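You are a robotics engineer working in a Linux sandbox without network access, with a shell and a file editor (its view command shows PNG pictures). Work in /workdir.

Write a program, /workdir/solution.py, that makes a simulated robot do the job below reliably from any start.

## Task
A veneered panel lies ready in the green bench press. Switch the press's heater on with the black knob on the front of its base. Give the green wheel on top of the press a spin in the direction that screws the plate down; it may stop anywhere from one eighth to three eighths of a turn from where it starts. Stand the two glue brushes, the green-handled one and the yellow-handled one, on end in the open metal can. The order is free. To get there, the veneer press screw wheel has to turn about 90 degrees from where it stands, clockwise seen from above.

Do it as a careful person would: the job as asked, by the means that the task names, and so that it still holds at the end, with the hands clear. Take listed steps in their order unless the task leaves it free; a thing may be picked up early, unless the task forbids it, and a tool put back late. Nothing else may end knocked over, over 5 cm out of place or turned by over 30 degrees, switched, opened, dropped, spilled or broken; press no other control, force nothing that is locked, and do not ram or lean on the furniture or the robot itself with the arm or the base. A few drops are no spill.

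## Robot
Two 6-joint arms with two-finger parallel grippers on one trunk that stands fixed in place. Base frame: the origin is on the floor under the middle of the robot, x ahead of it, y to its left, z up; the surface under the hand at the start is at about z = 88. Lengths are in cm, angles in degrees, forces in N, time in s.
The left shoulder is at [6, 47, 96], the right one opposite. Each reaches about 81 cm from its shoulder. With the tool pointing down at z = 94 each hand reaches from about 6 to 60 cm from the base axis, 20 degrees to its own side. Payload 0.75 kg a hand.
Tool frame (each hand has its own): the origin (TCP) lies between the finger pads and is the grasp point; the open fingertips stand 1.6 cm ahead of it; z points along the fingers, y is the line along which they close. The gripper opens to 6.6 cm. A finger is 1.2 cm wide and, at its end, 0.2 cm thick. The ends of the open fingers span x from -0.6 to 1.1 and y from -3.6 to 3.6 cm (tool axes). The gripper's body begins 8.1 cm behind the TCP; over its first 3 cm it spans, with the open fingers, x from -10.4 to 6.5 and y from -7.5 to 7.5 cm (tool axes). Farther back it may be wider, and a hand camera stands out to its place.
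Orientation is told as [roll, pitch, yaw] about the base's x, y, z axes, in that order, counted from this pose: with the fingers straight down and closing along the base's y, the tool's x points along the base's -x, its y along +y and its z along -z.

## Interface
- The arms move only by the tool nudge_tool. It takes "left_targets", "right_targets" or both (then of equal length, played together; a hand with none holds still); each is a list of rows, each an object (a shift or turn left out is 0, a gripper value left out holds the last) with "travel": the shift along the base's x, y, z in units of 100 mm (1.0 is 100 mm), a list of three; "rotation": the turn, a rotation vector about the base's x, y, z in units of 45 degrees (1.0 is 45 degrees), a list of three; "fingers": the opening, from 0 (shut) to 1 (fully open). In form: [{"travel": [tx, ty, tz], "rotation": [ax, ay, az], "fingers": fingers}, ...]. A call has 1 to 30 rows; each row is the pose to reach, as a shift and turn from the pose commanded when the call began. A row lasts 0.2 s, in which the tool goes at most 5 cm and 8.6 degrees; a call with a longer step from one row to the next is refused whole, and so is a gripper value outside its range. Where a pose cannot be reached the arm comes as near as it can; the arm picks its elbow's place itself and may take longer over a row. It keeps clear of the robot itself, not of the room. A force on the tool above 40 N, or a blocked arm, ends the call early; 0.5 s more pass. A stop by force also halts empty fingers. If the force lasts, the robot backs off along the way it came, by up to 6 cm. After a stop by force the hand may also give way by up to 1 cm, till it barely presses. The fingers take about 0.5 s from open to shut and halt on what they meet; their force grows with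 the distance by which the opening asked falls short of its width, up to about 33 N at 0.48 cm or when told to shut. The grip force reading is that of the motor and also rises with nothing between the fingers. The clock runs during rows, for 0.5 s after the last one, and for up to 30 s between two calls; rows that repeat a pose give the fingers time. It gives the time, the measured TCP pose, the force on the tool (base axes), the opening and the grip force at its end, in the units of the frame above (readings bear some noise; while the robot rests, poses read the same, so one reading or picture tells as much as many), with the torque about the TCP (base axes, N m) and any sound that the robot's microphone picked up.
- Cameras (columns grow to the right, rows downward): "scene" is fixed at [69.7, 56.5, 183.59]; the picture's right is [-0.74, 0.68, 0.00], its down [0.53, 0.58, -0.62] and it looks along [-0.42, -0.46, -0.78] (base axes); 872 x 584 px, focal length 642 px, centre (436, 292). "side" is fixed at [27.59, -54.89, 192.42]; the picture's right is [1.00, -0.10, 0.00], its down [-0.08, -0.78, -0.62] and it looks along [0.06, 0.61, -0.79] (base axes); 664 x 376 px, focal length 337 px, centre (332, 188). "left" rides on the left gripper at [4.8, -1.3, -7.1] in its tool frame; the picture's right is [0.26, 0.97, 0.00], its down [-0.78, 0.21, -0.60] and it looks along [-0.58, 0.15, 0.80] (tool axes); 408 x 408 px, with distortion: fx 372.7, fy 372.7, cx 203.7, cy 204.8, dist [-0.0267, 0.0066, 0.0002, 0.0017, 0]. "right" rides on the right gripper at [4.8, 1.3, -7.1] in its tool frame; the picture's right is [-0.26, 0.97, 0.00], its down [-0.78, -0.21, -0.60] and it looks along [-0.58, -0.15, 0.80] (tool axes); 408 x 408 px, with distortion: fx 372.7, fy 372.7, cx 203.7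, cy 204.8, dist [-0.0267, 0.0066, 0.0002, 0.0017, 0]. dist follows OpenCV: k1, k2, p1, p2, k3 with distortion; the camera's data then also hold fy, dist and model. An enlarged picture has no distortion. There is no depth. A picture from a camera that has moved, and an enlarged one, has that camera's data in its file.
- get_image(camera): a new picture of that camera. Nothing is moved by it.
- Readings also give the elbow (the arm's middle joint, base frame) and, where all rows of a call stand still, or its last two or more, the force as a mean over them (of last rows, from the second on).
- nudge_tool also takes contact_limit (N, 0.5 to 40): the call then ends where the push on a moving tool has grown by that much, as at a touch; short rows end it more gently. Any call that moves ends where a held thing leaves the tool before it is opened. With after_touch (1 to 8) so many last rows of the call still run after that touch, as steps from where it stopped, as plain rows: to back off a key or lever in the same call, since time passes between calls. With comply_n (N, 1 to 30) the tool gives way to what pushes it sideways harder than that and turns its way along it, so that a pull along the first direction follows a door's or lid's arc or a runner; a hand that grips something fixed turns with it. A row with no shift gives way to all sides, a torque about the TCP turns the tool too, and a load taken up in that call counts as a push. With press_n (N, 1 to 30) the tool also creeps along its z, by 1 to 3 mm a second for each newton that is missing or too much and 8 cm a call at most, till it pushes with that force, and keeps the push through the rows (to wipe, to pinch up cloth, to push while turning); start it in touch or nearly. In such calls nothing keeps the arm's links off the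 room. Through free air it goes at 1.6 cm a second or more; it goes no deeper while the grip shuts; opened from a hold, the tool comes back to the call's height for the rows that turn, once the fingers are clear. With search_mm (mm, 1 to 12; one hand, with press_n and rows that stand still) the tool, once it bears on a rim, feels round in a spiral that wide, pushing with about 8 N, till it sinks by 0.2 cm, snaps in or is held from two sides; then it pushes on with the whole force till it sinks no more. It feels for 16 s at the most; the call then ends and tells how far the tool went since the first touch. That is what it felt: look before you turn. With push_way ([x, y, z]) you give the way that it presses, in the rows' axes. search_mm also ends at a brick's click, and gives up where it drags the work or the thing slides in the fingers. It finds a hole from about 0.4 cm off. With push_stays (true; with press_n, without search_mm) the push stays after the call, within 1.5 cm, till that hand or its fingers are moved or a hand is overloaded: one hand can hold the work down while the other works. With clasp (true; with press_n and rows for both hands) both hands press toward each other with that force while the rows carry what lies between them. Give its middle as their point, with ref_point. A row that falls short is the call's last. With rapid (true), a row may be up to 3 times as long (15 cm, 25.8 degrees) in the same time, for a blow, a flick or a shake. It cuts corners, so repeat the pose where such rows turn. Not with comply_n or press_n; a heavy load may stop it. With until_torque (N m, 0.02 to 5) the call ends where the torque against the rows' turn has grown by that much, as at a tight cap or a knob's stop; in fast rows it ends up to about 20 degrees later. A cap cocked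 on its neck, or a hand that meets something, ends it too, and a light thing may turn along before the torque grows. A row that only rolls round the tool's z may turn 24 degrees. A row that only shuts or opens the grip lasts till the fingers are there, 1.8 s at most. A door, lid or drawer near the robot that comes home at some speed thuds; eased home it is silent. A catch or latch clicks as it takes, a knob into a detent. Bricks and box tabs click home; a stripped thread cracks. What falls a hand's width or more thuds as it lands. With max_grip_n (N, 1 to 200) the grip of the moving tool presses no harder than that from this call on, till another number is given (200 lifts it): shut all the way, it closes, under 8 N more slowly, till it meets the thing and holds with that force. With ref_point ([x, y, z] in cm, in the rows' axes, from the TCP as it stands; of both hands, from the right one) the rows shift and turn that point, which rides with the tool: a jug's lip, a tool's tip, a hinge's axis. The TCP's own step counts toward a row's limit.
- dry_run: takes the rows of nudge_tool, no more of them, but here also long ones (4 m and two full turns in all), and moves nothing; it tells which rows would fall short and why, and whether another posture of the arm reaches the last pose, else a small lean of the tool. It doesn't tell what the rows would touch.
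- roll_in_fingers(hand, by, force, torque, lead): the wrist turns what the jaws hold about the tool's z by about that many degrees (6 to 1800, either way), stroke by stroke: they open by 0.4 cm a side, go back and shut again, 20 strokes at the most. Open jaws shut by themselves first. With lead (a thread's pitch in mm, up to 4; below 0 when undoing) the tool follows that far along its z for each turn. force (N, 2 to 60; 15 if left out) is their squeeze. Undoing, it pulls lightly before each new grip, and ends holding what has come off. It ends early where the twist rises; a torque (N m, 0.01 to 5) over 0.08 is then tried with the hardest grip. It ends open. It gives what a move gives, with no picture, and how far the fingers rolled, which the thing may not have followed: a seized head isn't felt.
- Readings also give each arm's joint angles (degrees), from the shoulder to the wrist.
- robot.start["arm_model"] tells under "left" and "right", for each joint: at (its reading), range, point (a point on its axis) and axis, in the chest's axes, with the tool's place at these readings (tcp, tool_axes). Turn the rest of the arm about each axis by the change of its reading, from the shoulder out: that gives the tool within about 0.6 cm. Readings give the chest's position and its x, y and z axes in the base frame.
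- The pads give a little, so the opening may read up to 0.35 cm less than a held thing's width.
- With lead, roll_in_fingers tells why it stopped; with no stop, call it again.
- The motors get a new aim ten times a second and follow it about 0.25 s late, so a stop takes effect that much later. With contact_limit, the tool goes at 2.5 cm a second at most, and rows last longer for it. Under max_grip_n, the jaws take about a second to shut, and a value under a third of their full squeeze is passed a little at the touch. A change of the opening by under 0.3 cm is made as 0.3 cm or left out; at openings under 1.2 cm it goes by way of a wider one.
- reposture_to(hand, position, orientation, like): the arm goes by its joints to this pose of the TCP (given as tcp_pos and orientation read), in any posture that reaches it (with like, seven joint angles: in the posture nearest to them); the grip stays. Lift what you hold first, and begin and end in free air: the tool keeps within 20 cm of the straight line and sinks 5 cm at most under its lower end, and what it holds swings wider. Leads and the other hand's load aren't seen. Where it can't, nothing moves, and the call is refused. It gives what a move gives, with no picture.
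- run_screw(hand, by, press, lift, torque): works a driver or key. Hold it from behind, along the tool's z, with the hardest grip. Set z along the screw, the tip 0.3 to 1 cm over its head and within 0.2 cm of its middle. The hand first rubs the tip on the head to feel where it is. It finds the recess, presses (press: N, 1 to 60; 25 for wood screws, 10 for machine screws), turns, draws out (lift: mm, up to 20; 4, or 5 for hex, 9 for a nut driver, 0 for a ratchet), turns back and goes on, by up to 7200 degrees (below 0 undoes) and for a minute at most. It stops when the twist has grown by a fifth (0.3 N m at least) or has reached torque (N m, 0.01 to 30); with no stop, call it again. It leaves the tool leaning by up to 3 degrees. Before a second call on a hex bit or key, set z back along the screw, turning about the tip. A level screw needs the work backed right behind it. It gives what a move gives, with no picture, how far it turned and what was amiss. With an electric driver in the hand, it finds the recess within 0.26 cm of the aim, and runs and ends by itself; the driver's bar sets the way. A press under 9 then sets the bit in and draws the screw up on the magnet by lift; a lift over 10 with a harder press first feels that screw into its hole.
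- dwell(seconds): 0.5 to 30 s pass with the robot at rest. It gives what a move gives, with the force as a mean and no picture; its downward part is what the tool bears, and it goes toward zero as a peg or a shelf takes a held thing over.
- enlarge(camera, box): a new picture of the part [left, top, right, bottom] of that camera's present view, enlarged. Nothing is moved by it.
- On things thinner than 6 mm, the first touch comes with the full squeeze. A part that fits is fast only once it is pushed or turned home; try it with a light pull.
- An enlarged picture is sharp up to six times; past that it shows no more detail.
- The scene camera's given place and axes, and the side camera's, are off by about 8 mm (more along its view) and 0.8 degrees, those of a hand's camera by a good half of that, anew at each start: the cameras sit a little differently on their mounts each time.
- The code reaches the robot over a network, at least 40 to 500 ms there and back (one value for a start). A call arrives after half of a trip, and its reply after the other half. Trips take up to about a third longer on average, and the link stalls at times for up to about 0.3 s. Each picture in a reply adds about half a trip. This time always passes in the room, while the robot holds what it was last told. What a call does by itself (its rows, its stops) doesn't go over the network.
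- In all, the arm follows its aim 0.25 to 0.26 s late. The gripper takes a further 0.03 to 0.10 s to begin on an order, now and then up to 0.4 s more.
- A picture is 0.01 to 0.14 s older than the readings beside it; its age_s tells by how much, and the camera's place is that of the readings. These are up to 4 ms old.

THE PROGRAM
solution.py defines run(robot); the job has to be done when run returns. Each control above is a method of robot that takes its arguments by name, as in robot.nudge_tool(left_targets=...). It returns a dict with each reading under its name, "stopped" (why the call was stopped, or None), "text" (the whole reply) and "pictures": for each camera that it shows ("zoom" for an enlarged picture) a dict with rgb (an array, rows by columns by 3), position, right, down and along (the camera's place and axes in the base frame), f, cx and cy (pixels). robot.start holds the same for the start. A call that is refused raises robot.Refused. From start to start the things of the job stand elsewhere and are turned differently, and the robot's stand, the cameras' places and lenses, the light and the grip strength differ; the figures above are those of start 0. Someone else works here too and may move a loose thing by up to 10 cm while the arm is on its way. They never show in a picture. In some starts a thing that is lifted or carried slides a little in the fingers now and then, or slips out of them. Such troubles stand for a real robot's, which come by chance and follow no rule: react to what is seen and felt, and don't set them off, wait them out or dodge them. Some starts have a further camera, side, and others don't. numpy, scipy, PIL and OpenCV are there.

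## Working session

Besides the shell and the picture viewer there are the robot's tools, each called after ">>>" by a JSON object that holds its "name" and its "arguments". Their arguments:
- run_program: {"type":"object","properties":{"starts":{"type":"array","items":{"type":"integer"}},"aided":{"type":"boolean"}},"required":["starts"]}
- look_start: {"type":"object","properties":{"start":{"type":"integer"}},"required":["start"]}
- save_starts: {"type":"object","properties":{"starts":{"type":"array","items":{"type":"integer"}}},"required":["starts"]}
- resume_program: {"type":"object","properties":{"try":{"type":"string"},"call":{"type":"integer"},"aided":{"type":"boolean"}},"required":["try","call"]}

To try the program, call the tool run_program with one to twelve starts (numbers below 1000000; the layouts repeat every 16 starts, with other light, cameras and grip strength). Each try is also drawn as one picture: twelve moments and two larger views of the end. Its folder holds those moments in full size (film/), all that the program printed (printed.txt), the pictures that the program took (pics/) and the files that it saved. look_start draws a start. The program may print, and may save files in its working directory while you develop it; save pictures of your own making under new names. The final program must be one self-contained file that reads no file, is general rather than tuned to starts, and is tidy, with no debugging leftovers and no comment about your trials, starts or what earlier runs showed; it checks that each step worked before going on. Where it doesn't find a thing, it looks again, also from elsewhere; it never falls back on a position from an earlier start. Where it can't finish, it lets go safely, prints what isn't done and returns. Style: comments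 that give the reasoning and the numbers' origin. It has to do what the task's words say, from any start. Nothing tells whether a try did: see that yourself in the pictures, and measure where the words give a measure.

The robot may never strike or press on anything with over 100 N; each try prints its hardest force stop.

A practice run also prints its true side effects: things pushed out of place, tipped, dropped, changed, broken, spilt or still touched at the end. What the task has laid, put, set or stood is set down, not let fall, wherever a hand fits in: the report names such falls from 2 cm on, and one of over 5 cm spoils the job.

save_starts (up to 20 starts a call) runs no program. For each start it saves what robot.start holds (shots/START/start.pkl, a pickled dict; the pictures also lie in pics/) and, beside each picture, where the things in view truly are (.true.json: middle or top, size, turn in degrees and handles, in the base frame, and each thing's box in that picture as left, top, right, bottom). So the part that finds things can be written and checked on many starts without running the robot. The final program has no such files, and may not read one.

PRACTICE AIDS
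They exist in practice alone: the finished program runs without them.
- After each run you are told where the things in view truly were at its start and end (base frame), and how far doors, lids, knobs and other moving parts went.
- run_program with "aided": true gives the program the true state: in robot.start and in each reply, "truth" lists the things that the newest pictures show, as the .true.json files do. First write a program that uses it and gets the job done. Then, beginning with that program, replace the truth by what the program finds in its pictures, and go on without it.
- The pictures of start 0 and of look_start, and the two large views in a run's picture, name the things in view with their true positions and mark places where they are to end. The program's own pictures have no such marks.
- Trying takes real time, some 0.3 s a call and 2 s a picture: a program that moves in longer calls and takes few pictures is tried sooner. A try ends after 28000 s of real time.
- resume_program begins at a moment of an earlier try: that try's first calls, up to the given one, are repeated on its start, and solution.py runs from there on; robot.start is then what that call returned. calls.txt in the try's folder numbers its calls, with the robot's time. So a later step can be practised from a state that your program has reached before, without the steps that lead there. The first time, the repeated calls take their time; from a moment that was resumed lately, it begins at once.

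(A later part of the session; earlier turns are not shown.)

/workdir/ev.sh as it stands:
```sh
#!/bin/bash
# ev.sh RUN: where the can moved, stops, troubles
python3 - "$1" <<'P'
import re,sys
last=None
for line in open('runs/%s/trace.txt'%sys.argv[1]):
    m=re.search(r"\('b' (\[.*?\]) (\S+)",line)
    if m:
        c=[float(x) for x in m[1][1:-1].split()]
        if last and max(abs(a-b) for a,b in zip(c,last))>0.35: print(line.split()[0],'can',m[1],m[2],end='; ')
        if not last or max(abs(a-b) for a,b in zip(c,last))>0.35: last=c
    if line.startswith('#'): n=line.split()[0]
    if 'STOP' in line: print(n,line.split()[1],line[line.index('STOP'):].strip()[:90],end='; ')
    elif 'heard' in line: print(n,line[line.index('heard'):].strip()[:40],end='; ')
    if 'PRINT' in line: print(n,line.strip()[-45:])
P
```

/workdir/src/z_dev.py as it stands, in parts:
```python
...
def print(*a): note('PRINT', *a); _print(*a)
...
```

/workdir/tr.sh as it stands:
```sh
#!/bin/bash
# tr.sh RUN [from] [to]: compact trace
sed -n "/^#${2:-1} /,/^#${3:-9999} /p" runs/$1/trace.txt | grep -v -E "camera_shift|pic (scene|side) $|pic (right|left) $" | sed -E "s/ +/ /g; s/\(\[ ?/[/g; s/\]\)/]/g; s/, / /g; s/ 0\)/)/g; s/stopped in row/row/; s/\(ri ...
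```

>>> {"name": "run_program", "arguments": {"starts": [163,160], "aided": true}}

```text
start 163: the program ran to its end; ended at 366 s after 241 calls; force stops 0; side effects: boiler can was pushed out of place; picture: runs/039_start163/film.png
truly, at the start (base frame, cm): veneer press heater switch middle [46.8, 36.0, 91.6], turned to -0.0 degrees (shut 0.0, open 90.0); veneer press screw wheel middle [62.7, 23.0, 122.3], turned to 0.0 degrees (shut 0.0, open 1800.0); glue brush middle [36.0, -22.6, 88.6], turned 10.0 degrees; boiler can middle [33.8, -4.3, 93.5], turned 84.0 degrees; hide glue brush middle [45.5, -28.5, 88.6], turned 3.0 degrees; glue rag middle [35.3, -44.7, 88.3], its own corners [[26.9, -52.5, 88.4], [42.6, -53.0, 88.3], [43.4, -37.3, 88.3], [27.7, -36.8, 88.4]], 100% lying open; brad tacker trigger middle [60.8, -67.0, 104.3], slid to -0.0 (shut 0.0, open 0.4); veneer press platen middle [63.0, 23.0, 103.2], slid to 0.0 (shut 0.0, open 4.0); brad tacker safety nose middle [57.6, -67.0, 89.1], slid to -0.0 (shut 0.0, open 0.4); tack cloth middle [36.2, 73.3, 80.3], its own corners [[28.6, 63.9, 80.4], [45.2, 65.7, 80.4], [43.6, 82.3, 80.3], [27.0, 80.5, 80.4]], 100% lying open; laid-up veneer panel middle [63.0, 23.0, 97.4], turned 0.0 degrees
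truly, at the end (base frame, cm): veneer press heater switch middle [46.8, 36.0, 91.6], turned to -0.0 degrees (shut 0.0, open 90.0); veneer press screw wheel middle [62.7, 23.0, 122.3], turned to 0.0 degrees (shut 0.0, open 1800.0); glue brush middle [28.7, -5.8, 96.2], turned -66.0 degrees; boiler can middle [29.8, -7.7, 93.5], turned 73.0 degrees; hide glue brush middle [31.4, -4.4, 97.1], turned -88.0 degrees; glue rag middle [35.3, -44.7, 88.3], its own corners [[26.9, -52.5, 88.4], [42.6, -53.0, 88.3], [43.4, -37.3, 88.3], [27.7, -36.8, 88.4]], 100% lying open; brad tacker trigger middle [60.8, -67.0, 104.3], slid to -0.0 (shut 0.0, open 0.4); veneer press platen middle [63.0, 23.0, 103.2], slid to 0.0 (shut 0.0, open 4.0); brad tacker safety nose middle [57.6, -67.0, 89.1], slid to -0.0 (shut 0.0, open 0.4); tack cloth middle [36.2, 73.3, 80.3], its own corners [[28.6, 63.9, 80.4], [45.2, 65.7, 80.4], [43.6, 82.3, 80.3], [27.0, 80.5, 80.4]], 100% lying open; laid-up veneer panel middle [63.0, 23.0, 97.4], turned 0.0 degrees
truly, parts that move: veneer press heater switch turns from 0 (shut) to 90 (open) degrees: -0 at the start, -0 to -0 on the way, -0 at the end; veneer press screw wheel turns from 0 (shut) to 1800 (open) degrees: 0 at the start, 0 to 0 on the way, 0 at the end; brad tacker trigger slides from 0 (shut) to 4 (open) mm: -0 at the start, -0 to -0 on the way, -0 at the end; veneer press platen slides from 0 (shut) to 40 (open) mm: 0 at the start, 0 to 0 on the way, 0 at the end; brad tacker safety nose slides from 0 (shut) to 4 (open) mm: -0 at the start, -0 to -0 on the way, -0 at the end; clamp cupboard door turns from 0 (shut) to 100 (open) degrees: 0 at the start, 0 to 0 on the way, 0 at the end; knob drawer slides from 0 (shut) to 306 (open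) mm: 0 at the start, 0 to 0 on the way, 0 at the end
green Grip(sign=-1, length=14.5, tilt=30, lean=0, slope=np.float64(1.1035540501027943))
pried by 56 now 60
pried by 56 now 124
Trouble in standing the green brush in the can: the can is out of reach
green Grip(sign=-1, length=14.5, tilt=20, lean=0, slope=np.float64(0.8595254494944288))
yellow Grip(sign=-1, length=14.5, tilt=30, lean=0, slope=np.float64(1.1035540501027943))
pried by 24 now 34
pried by 24 now 34
The whole job is done.

start 160: the program ran to its end; ended at 322 s after 190 calls; force stops 2, the hardest at 52 N; side effects: none; picture: runs/039_start160/film.png
truly, at the start (base frame, cm): veneer press heater switch middle [46.8, 36.0, 91.6], turned to -0.0 degrees (shut 0.0, open 90.0); veneer press screw wheel middle [62.7, 23.0, 122.3], turned to 0.0 degrees (shut 0.0, open 1800.0); glue brush middle [33.9, -11.6, 88.6], turned 105.0 degrees; boiler can middle [45.0, -8.0, 93.5], turned 0.0 degrees; hide glue brush middle [35.7, -27.2, 88.6], turned 7.0 degrees; glue rag middle [35.3, -44.7, 88.3], its own corners [[26.9, -52.5, 88.4], [42.6, -53.0, 88.3], [43.4, -37.3, 88.3], [27.7, -36.8, 88.4]], 100% lying open; brad tacker trigger middle [60.8, -67.0, 104.3], slid to -0.0 (shut 0.0, open 0.4); veneer press platen middle [63.0, 23.0, 103.2], slid to 0.0 (shut 0.0, open 4.0); brad tacker safety nose middle [57.6, -67.0, 89.1], slid to -0.0 (shut 0.0, open 0.4); tack cloth middle [36.2, 73.3, 80.3], its own corners [[28.6, 63.9, 80.4], [45.2, 65.7, 80.4], [43.6, 82.3, 80.3], [27.0, 80.5, 80.4]], 100% lying open
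truly, at the end (base frame, cm): veneer press heater switch middle [46.8, 36.0, 91.6], turned to -0.0 degrees (shut 0.0, open 90.0); veneer press screw wheel middle [62.7, 23.0, 122.3], turned to 0.0 degrees (shut 0.0, open 1800.0); glue brush middle [43.4, -6.6, 96.1], turned 127.0 degrees; boiler can middle [45.0, -8.0, 93.5], turned 0.0 degrees; hide glue brush middle [30.3, -26.6, 88.9], turned 11.0 degrees; glue rag middle [35.3, -44.7, 88.3], its own corners [[26.9, -52.5, 88.4], [42.6, -53.0, 88.3], [43.4, -37.3, 88.3], [27.7, -36.8, 88.4]], 100% lying open; brad tacker trigger middle [60.8, -67.0, 104.3], slid to -0.0 (shut 0.0, open 0.4); veneer press platen middle [63.0, 23.0, 103.2], slid to 0.0 (shut 0.0, open 4.0); brad tacker safety nose middle [57.6, -67.0, 89.1], slid to -0.0 (shut 0.0, open 0.4); tack cloth middle [36.2, 73.3, 80.3], its own corners [[28.6, 63.9, 80.4], [45.2, 65.7, 80.4], [43.6, 82.3, 80.3], [27.0, 80.5, 80.4]], 100% lying open
truly, parts that move: veneer press heater switch turns from 0 (shut) to 90 (open) degrees: -0 at the start, -0 to -0 on the way, -0 at the end; veneer press screw wheel turns from 0 (shut) to 1800 (open) degrees: 0 at the start, 0 to 0 on the way, 0 at the end; brad tacker trigger slides from 0 (shut) to 4 (open) mm: -0 at the start, -0 to -0 on the way, -0 at the end; veneer press platen slides from 0 (shut) to 40 (open) mm: 0 at the start, 0 to 0 on the way, 0 at the end; brad tacker safety nose slides from 0 (shut) to 4 (open) mm: -0 at the start, -0 to -0 on the way, -0 at the end; knob drawer slides from 0 (shut) to 306 (open) mm: 0 at the start, 0 to 0 on the way, 0 at the end; glide drawer slides from 0 (shut) to 306 (open) mm: 0 at the start, 0 to 0 on the way, 0 at the end; clamp cupboard door turns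 from 0 (shut) to 100 (open) degrees: 0 at the start, 0 to 0 on the way, 0 at the end
Trouble in standing the green brush in the can: it does not lie where it was seen
green Grip(sign=1, length=14.5, tilt=10, lean=20, slope=np.float64(0.0))
Trouble in standing the green brush in the can: stopped in row 2 (right hand): the held thing left the tool; the commanded pose is now the measured one
yellow Grip(sign=-1, length=14.5, tilt=30, lean=0, slope=np.float64(1.1035540501027943))
Trouble in standing the yellow brush in the can: stopped in row 1 (right hand): the held thing left the tool; the commanded pose is now the measured one
Trouble in standing the yellow brush in the can: it does not lie where it was seen
Trouble in standing the yellow brush in the can: it does not lie where it was seen
Trouble in standing the yellow brush in the can: stopped in row 5 (right hand): the force on the tool passed its limit at 41 N (the readings are from after the stop); the commanded pose is now the measured one
Trouble in standing the yellow brush in the can: it does not lie where it was seen
Trouble in standing the yellow brush in the can: it does not lie where it was seen
Trouble in standing the yellow brush in the can: it does not lie where it was seen
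Trouble in standing the yellow brush in the can: stopped in row 5 (right hand): the force on the tool passed its limit at 52 N (the readings are from after the stop); the commanded pose is now the measured one
Not done: standing the yellow brush in the can
```

```bash
cd /workdir; cat > tq.sh <<'E'
#!/bin/bash
# tq.sh RUN FROM TO : short trace
W=400 ./tr.sh $1 $2 $3 | grep -v -E "find_can|pointed|spot_brush ${4:-zzz}|spot_can" | sed -E "s/ q \[[^]]*\]//; s/ F \[[^]]*\]//; s/ t[0-9]+ n[0-9]+//; s/Trouble in standing the//; s/slope=.*//" | cut -c1-${W:-125}
E
chmod +x tq.sh; grep -n "PRINT" runs/039_start160/trace.txt | cut -c1-60 | head -8; n=$(awk '/^#/{n=$1} /PRINT Trouble in standing the yellow/{print substr(n,2); exit}' runs/039_start160/trace.txt); echo $n; ./tq.sh 039_start160 $n $((n+48)) green | grep -v -E "set_fingers|withdraw|travel"
```

```text
40:PRINT Trouble in standing the green brush in the can: it 
77:PRINT green Grip(sign=1, length=14.5, tilt=10, lean=20, s
117:PRINT Trouble in standing the green brush in the can: st
162:PRINT yellow Grip(sign=-1, length=14.5, tilt=30, lean=0,
174:PRINT Trouble in standing the yellow brush in the can: s
202:PRINT Trouble in standing the yellow brush in the can: i
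226:PRINT Trouble in standing the yellow brush in the can: i
251:PRINT Trouble in standing the yellow brush in the can: s
96
#96 pic right [('g' [43.4 -6.6 96.1] 127.0 49 15.5) ('b' [45.0 -8.0 93.5] 0.0 0 11.0) ('h' [30.3 -26.6 88.9] 11.0 90 1.9)]
 find_standing green -> [42.15 -4.9  96.69] [-0.1  -0.05 0.99])
 find_standing yellow -> None
PRINT  yellow brush in the can: row 1 the held thing left the tool; the commanded pose is now the measured one
 spot_brush yellow -> ([31.99 -28.15 88.6 ] -168 0.35)
 fit_brush yellow -> [30.3  -29.  92.06] [-0.98 -0.18 -0.02])| x [-1.78 -1.04 0.07] on 38/44
 plan_grip -> Grip(sign=-1 length=14.5 tilt=20 lean=0 
 spot_brush yellow -> ([33.62 -26.48 88.6 ] -168 0.23)
 fit_brush yellow -> None| x [-1.21 0.03 -0.12] on 38/44
#103 enlarge
 spot_brush yellow -> ([33.62 -26.78 88.6 ] -168 0.35)
 fit_brush yellow -> [35.48 -26.18 86.56] [-0.98 -0.19 -0.09])| x [-0.85 -5.24 -0.27] on 35/44
#104 pick_brush r p [ 26.8 -27.94 94.66] w 5.00 
 fit_brush yellow -> None| x [ 2.86 -7.21 -0.28] on 35/44
#106 enlarge
 fit_brush yellow -> None| x [ 2.12 -5.58 -0.36] on 38/44
#107 enlarge
 fit_brush yellow -> None| x [ 2. -5.43 -0.35] on 39/44
#108 pick_brush r p [ 20.39 -29.35 101.02] w 5.00 
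PRINT  yellow brush in the can: it does not lie where it was seen
 spot_brush yellow -> ([32.12 -28.28 88.6 ] -168 0.31)
 fit_brush yellow -> [30.33 -29.18 91.8 ] [-0.98 -0.17 -0.02])| x [-1.97 -0.87 0.07] on 38/44
 plan_grip -> Grip(sign=-1 length=14.5 tilt=38 lean=0 
 spot_brush yellow -> ([36.05 -24.56 88.6 ] -168 0.39)
 fit_brush yellow -> [35.26 -25.  88.91] [-0.98 -0.18 -0.11])| x [-1.47 -6.3 -0.02] on 42/44
#115 pick_brush r p [ 24.07 -27.32 96.72] w 5.00 
 fit_brush yellow -> None| x [ 2.58 0.08 -0. ] on 14/44
#117 enlarge
 fit_brush yellow -> None| x [ 4.03 -7.64 -0.36] on 37/44
#118 enlarge
 fit_brush yellow -> None| x [ 4.1 -7.54 -0.36] on 38/44
#119 pick_brush r p [ 14. -29.02 103.48] w 5.00 
PRINT  yellow brush in the can: it does not lie where it was seen
 spot_brush yellow -> ([32.15 -28.16 88.6 ] -168 0.31)
 fit_brush yellow -> [30.25 -29.14 92. ] [-0.98 -0.18 -0.02])| x [-1.9 -0.93 0.07] on 38/44
 plan_grip -> Grip(sign=-1 length=14.5 tilt=10 lean=0 
 spot_brush yellow -> ([32.67 -27.21 88.6 ] -168 0.29)
 fit_brush yellow -> [33.54 -27.02 86.87] [-0.98 -0.17 -0.06])| x [-1.99 -3.35 -0.13] on 34/44
#126 pick_brush r p [ 25.99 -28.42 95.05] w 5.00 
 fit_brush yellow -> None| x [ 3.35 -6.49 -0.3 ] on 39/44
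#128 enlarge
 fit_brush yellow -> [31.29 -27.07 88.4 ] [-0.98 -0.21 -0.01])| x [2.05 2.79 0.07] on 41/44
#129 pick_brush r p [ 26.77 -28.03 91.97] w 5.00 
 fit_brush yellow -> [33.13 -26.16 86.22] [-0.97 -0.23 -0.13])| x [ 1.17 -6.68 -0.34] on 40/44
#131 settle r p [ 28.02 -27.39 89.71] w 5.02 STOP row 5 the force on the tool passed its limit at 41 N (the readings are from
PRINT  yellow brush in the can: row 5 the force on the tool passed its limit at 41 N (the readings are from after the stop); 
 spot_brush yellow -> ([32.37 -28.11 88.6 ] -168 0.34)
 fit_brush yellow -> [30.37 -29.09 91.9 ] [-0.98 -0.17 -0.02])| x [-1.94 -0.91 0.07] on 38/44
 plan_grip -> Grip(sign=1 length=14.5 tilt=10 lean=0 
 spot_brush yellow -> ([30.69 -27.47 88.6 ] -168 0.63)
 fit_brush yellow -> [30.25 -27.65 87.67] [-0.98 -0.19 0.09])| x [-0.79 5.35 -0.12] on 44/44
#139 pick_brush r p [ 38.1 -26.58 94.54] w 5.00 
 fit_brush yellow -> [28.9  -27.43 87.13] [-0.97 -0.23 0.12])| x [ 2.17 1.45 -0.09] on 43/44
#141 pick_brush r p [ 33.34 -26.42 90.49] w 5.00 
 fit_brush yellow -> [32.38 -26.93 89.78] [-0.97 -0.22 0.02])| x [-0.55 -5.45 -0.03] on 26/27
#143 enlarge
 fit_brush yellow -> [32.62 -26.9  89.88] [-0.98 -0.22 0.02])| x [-0.6 -5.51 -0.05] on 27/27
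#144 enlarge
```

```bash
cd /workdir; python3 - <<'E'
import cv2,glob,numpy as np
ims=[]
for n in (99,102,103,105,106,114,127,128,130,138,140,142):
    f=glob.glob('runs/039_start160/fit%03d.jpg'%n)
    if not f: print(n,'none'); continue
    im=cv2.resize(cv2.imread(f[0]),(360,360),interpolation=cv2.INTER_AREA); cv2.putText(im,str(n),(4,16),0,0.6,(0,0,255),2); ims.append(im)
ims+=[ims[0]*0]*(-len(ims)%4); cv2.imwrite('my/t.png',np.vstack([np.hstack(ims[i:i+4]) for i in range(0,len(ims),4)]))
E
ls runs/039_start160/fit1[0-4]* | xargs -n1 basename | tr '\n' ' '
```

```text
99 none
fit100.jpg fit102.jpg fit103.jpg fit105.jpg fit106.jpg fit107.jpg fit112.jpg fit114.jpg fit116.jpg fit117.jpg fit118.jpg fit123.jpg fit125.jpg fit127.jpg fit128.jpg fit130.jpg fit136.jpg fit138.jpg fit140.jpg fit142.jpg fit143.jpg fit144.jpg fit149.jpg 
```

View /workdir/my/t.png

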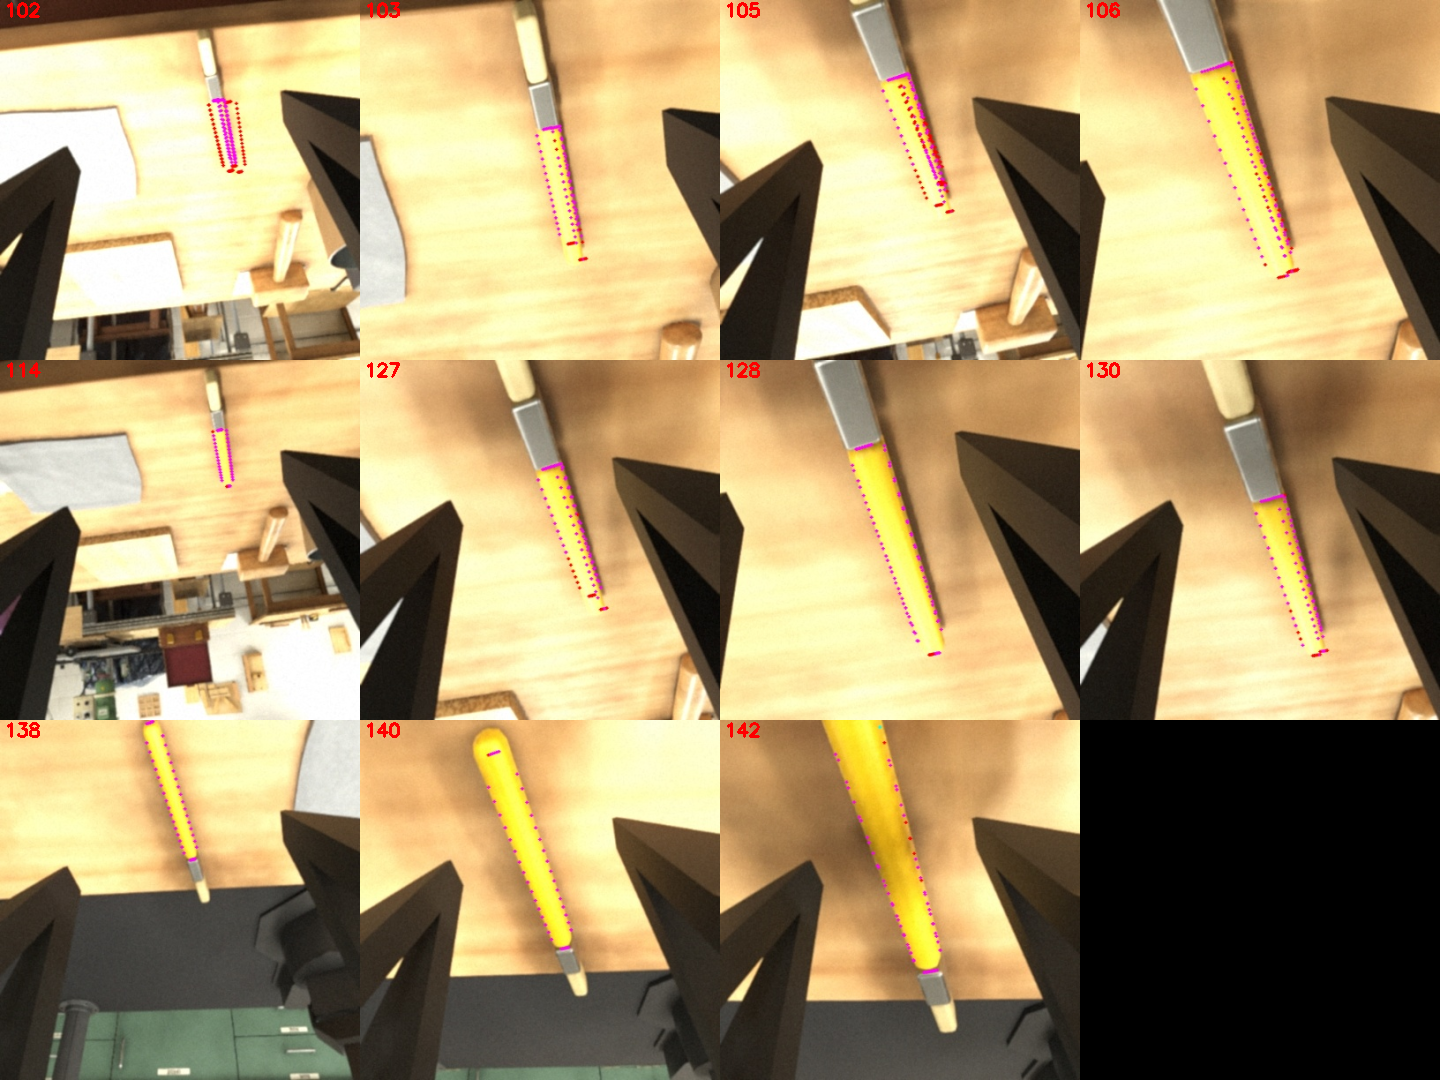

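```bash
cd /workdir; n=$(awk '/^#/{n=$1} /now 60/{print substr(n,2); exit}' runs/039_start163/trace.txt); echo $n; W=135 ./tq.sh 039_start163 $n $((n+52)) yellow | sed -E "s/ \('h'[^)]*\)//" | grep -v "let_go r" | head -70; ./ev.sh 039_start163
```

```text
50
#50 pic right [('g' [28.0 -8.3 112.6] -26.0 73 18.7) ('b' [31.9 -6.6 93.5] 68.0 0 11.0)]
 look_past_brush green -> (30 60)
PRINT pried by 56 now 60
 look_past_brush green -> (30 60)
#52 travel r p [ 30.23 -17.58 120.6 ] w 1.48 
#53 pic right [('g' [29.0 -14.8 116.4] 111.0 107 19.0) ('b' [31.9 -6.6 93.5] 68.0 0 11.0)]
 look_past_brush green -> (60 60)
 aim -> az 117 cost 0.8 centre-can [-4.01 -2.04] sure False
#54 travel r p [ 28.65 -11.48 118.67] w 1.48 
#55 pic right [('g' [28.6 -8.8 114.2] 56.0 98 19.4) ('b' [31.9 -6.6 93.5] 68.0 0 11.0)]
 look_past_brush green -> (60 60)
 grey_around -> True
#56 feel_down r p [ 28.69 -11.42 116.14] w 1.48 press_n=6 
#57 feel_down r p [ 28.59 -11.51 113.69] w 1.48 press_n=6 
#58 feel_down r p [ 28.56 -11.51 111.16] w 1.48 press_n=6 
#59 lower_into_can r p [ 28.64 -11.46 107.26] w 1.48 
#60 pic right [('g' [28.9 -8.9 102.7] 53.0 97 19.3) ('b' [31.9 -6.6 93.5] 68.0 0 11.0)]
 look_past_brush green -> (60 60)
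 grey_around -> True
#61 lower_into_can r p [ 27.08 -12.12 106.37] w 1.48 
#62 feel_down r p [ 26.96 -12.21 104.34] w 1.48 press_n=6 
#63 feel_down r p [ 26.85 -12.25 102.59] w 1.48 press_n=6 
#64 feel_down r p [ 26.82 -12.06 102.48] w 1.48 press_n=6 
 lower_into_can green -> True
#65 unload r p [ 26.77 -12.09 102.46] w 1.48 
#66 set_fingers r p [ 26.82 -12.17 102.37] w 1.60 max_grip_n=1.0 
#74 set_fingers r p [ 26.21 -11.21 102.64] w 1.52 max_grip_n=200 
#76 pic right [('g' [26.2 -9.4 111.5] 34.0 91 19.3) ('b' [29.8 -7.8 93.5] 73.0 0 11.0)]
 look_past_brush green -> (30 124)
PRINT pried by 56 now 124
 look_past_brush green -> (30 124)
#78 set_fingers r p [ 26.18 -11.05 116.25] w 1.52 
#79 travel r p [ 31.16 -23.98 112.97] w 1.52 
#80 feel_down r p [ 31.11 -24.02 110.49] w 1.52 press_n=6 
#81 feel_down r p [ 31.07 -24.11 108.04] w 1.52 press_n=6 
#82 feel_down r p [ 31.01 -24.16 105.68] w 1.52 press_n=6 
#83 feel_down r p [ 30.95 -24.28 103.6 ] w 1.52 press_n=6 
#84 feel_down r p [ 31.16 -24.18 102.21] w 1.52 press_n=6 
#85 feel_down r p [ 31.19 -24.16 102.2 ] w 1.52 press_n=6 
#86 unload r p [ 31.11 -24.3 102.2 ] w 1.52 
#87 set_fingers r p [ 30.97 -24.42 102.12] w 3.00 
#88 lay_back r p [ 31.22 -24.29 112.3 ] w 3.00 
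PRINT  green brush in the can: the can is out of reach
#89 set_fingers r p [ 31.21 -24.27 112.45] w 3.32 max_grip_n=200 
#90 withdraw r p [ 27.27 -24.87 121.62] w 3.32 
#91 travel r p [ 24.18 -29.3 113.76] w 6.60 
#92 pic right [('g' [19.0 -22.9 87.8] 12.0 24 9.1) ('b' [29.8 -7.8 93.5] 73.0 0 11.0)]
 spot_brush green -> ([19.75 -25.41 88.6 ] -164 0.66)
 fit_brush green -> [19.31 -26.03 90.07] [-0.96 -0.28 -0.01])| x [ 0.55 -0.83 0.03] on 24/24
#93 enlarge
 spot_brush green -> ([19.75 -25.41 88.6 ] -164 0.68)
 fit_brush green -> [19.19 -26.12 90.4 ] [-0.96 -0.28 -0.02])| x [ 0.48 -1.38 0.03] on 22/22
#94 enlarge
 spot_brush green -> ([19.75 -25.41 88.6 ] -164 0.68)
 fit_brush green -> [19.18 -26.13 90.41] [-0.96 -0.28 -0.02])| x [ 0.49 -1.39 0.03] on 22/22
#95 travel r p [ 9.32 -34.23 113.97] w 6.60 
 spot_brush green -> ([27.51 -23.2  88.6 ] 20 0.75)
 fit_brush green -> [25.88 -24.79 92.39] [0.95 0.3  0.05])| x [-2.52 2.71 0.01] on 44/44
#97 enlarge
 spot_brush green -> ([27.51 -23.2  88.6 ] 20 0.78)
 fit_brush green -> [25.9  -24.78 92.4 ] [0.95 0.3  0.05])| x [-2.51 3.15 0. ] on 44/44
#98 enlarge
 spot_brush green -> ([27.51 -23.2  88.6 ] 20 0.79)
 fit_brush green -> [25.89 -24.78 92.39] [0.95 0.3  0.06])| x [-2.53 3.17 0. ] on 44/44
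#99 travel r p [ 20.66 -35.44 113.32] w 6.60 
 spot_brush green -> ([25.96 -23.69 88.6 ] 20 0.68)
 fit_brush green -> [25.71 -23.74 89.13] [0.92 0.39 -0.02])| x [ 2.7 -1.37 0.04] on 44/44
#101 enlarge
 spot_brush green -> ([25.96 -23.69 88.6 ] 20 0.72)
 fit_brush green -> [25.74 -23.66 88.94] [0.93 0.38 -0. ])| x [ 2.24 -0.21 0.05] on 44/44
#23 lean=0, slope=np.float64(1.1035540501027943))
#50 can [31.9 -6.6 93.5] 68.0; #50 PRINT pried by 56 now 60
#76 can [29.8 -7.8 93.5] 73.0; #76 PRINT pried by 56 now 124
#88 een brush in the can: the can is out of reach
#127 lean=0, slope=np.float64(0.8595254494944288))
#169 lean=0, slope=np.float64(1.1035540501027943))
#193 PRINT pried by 24 now 34
#215 PRINT pried by 24 now 34
#241 PRINT The whole job is done.
```

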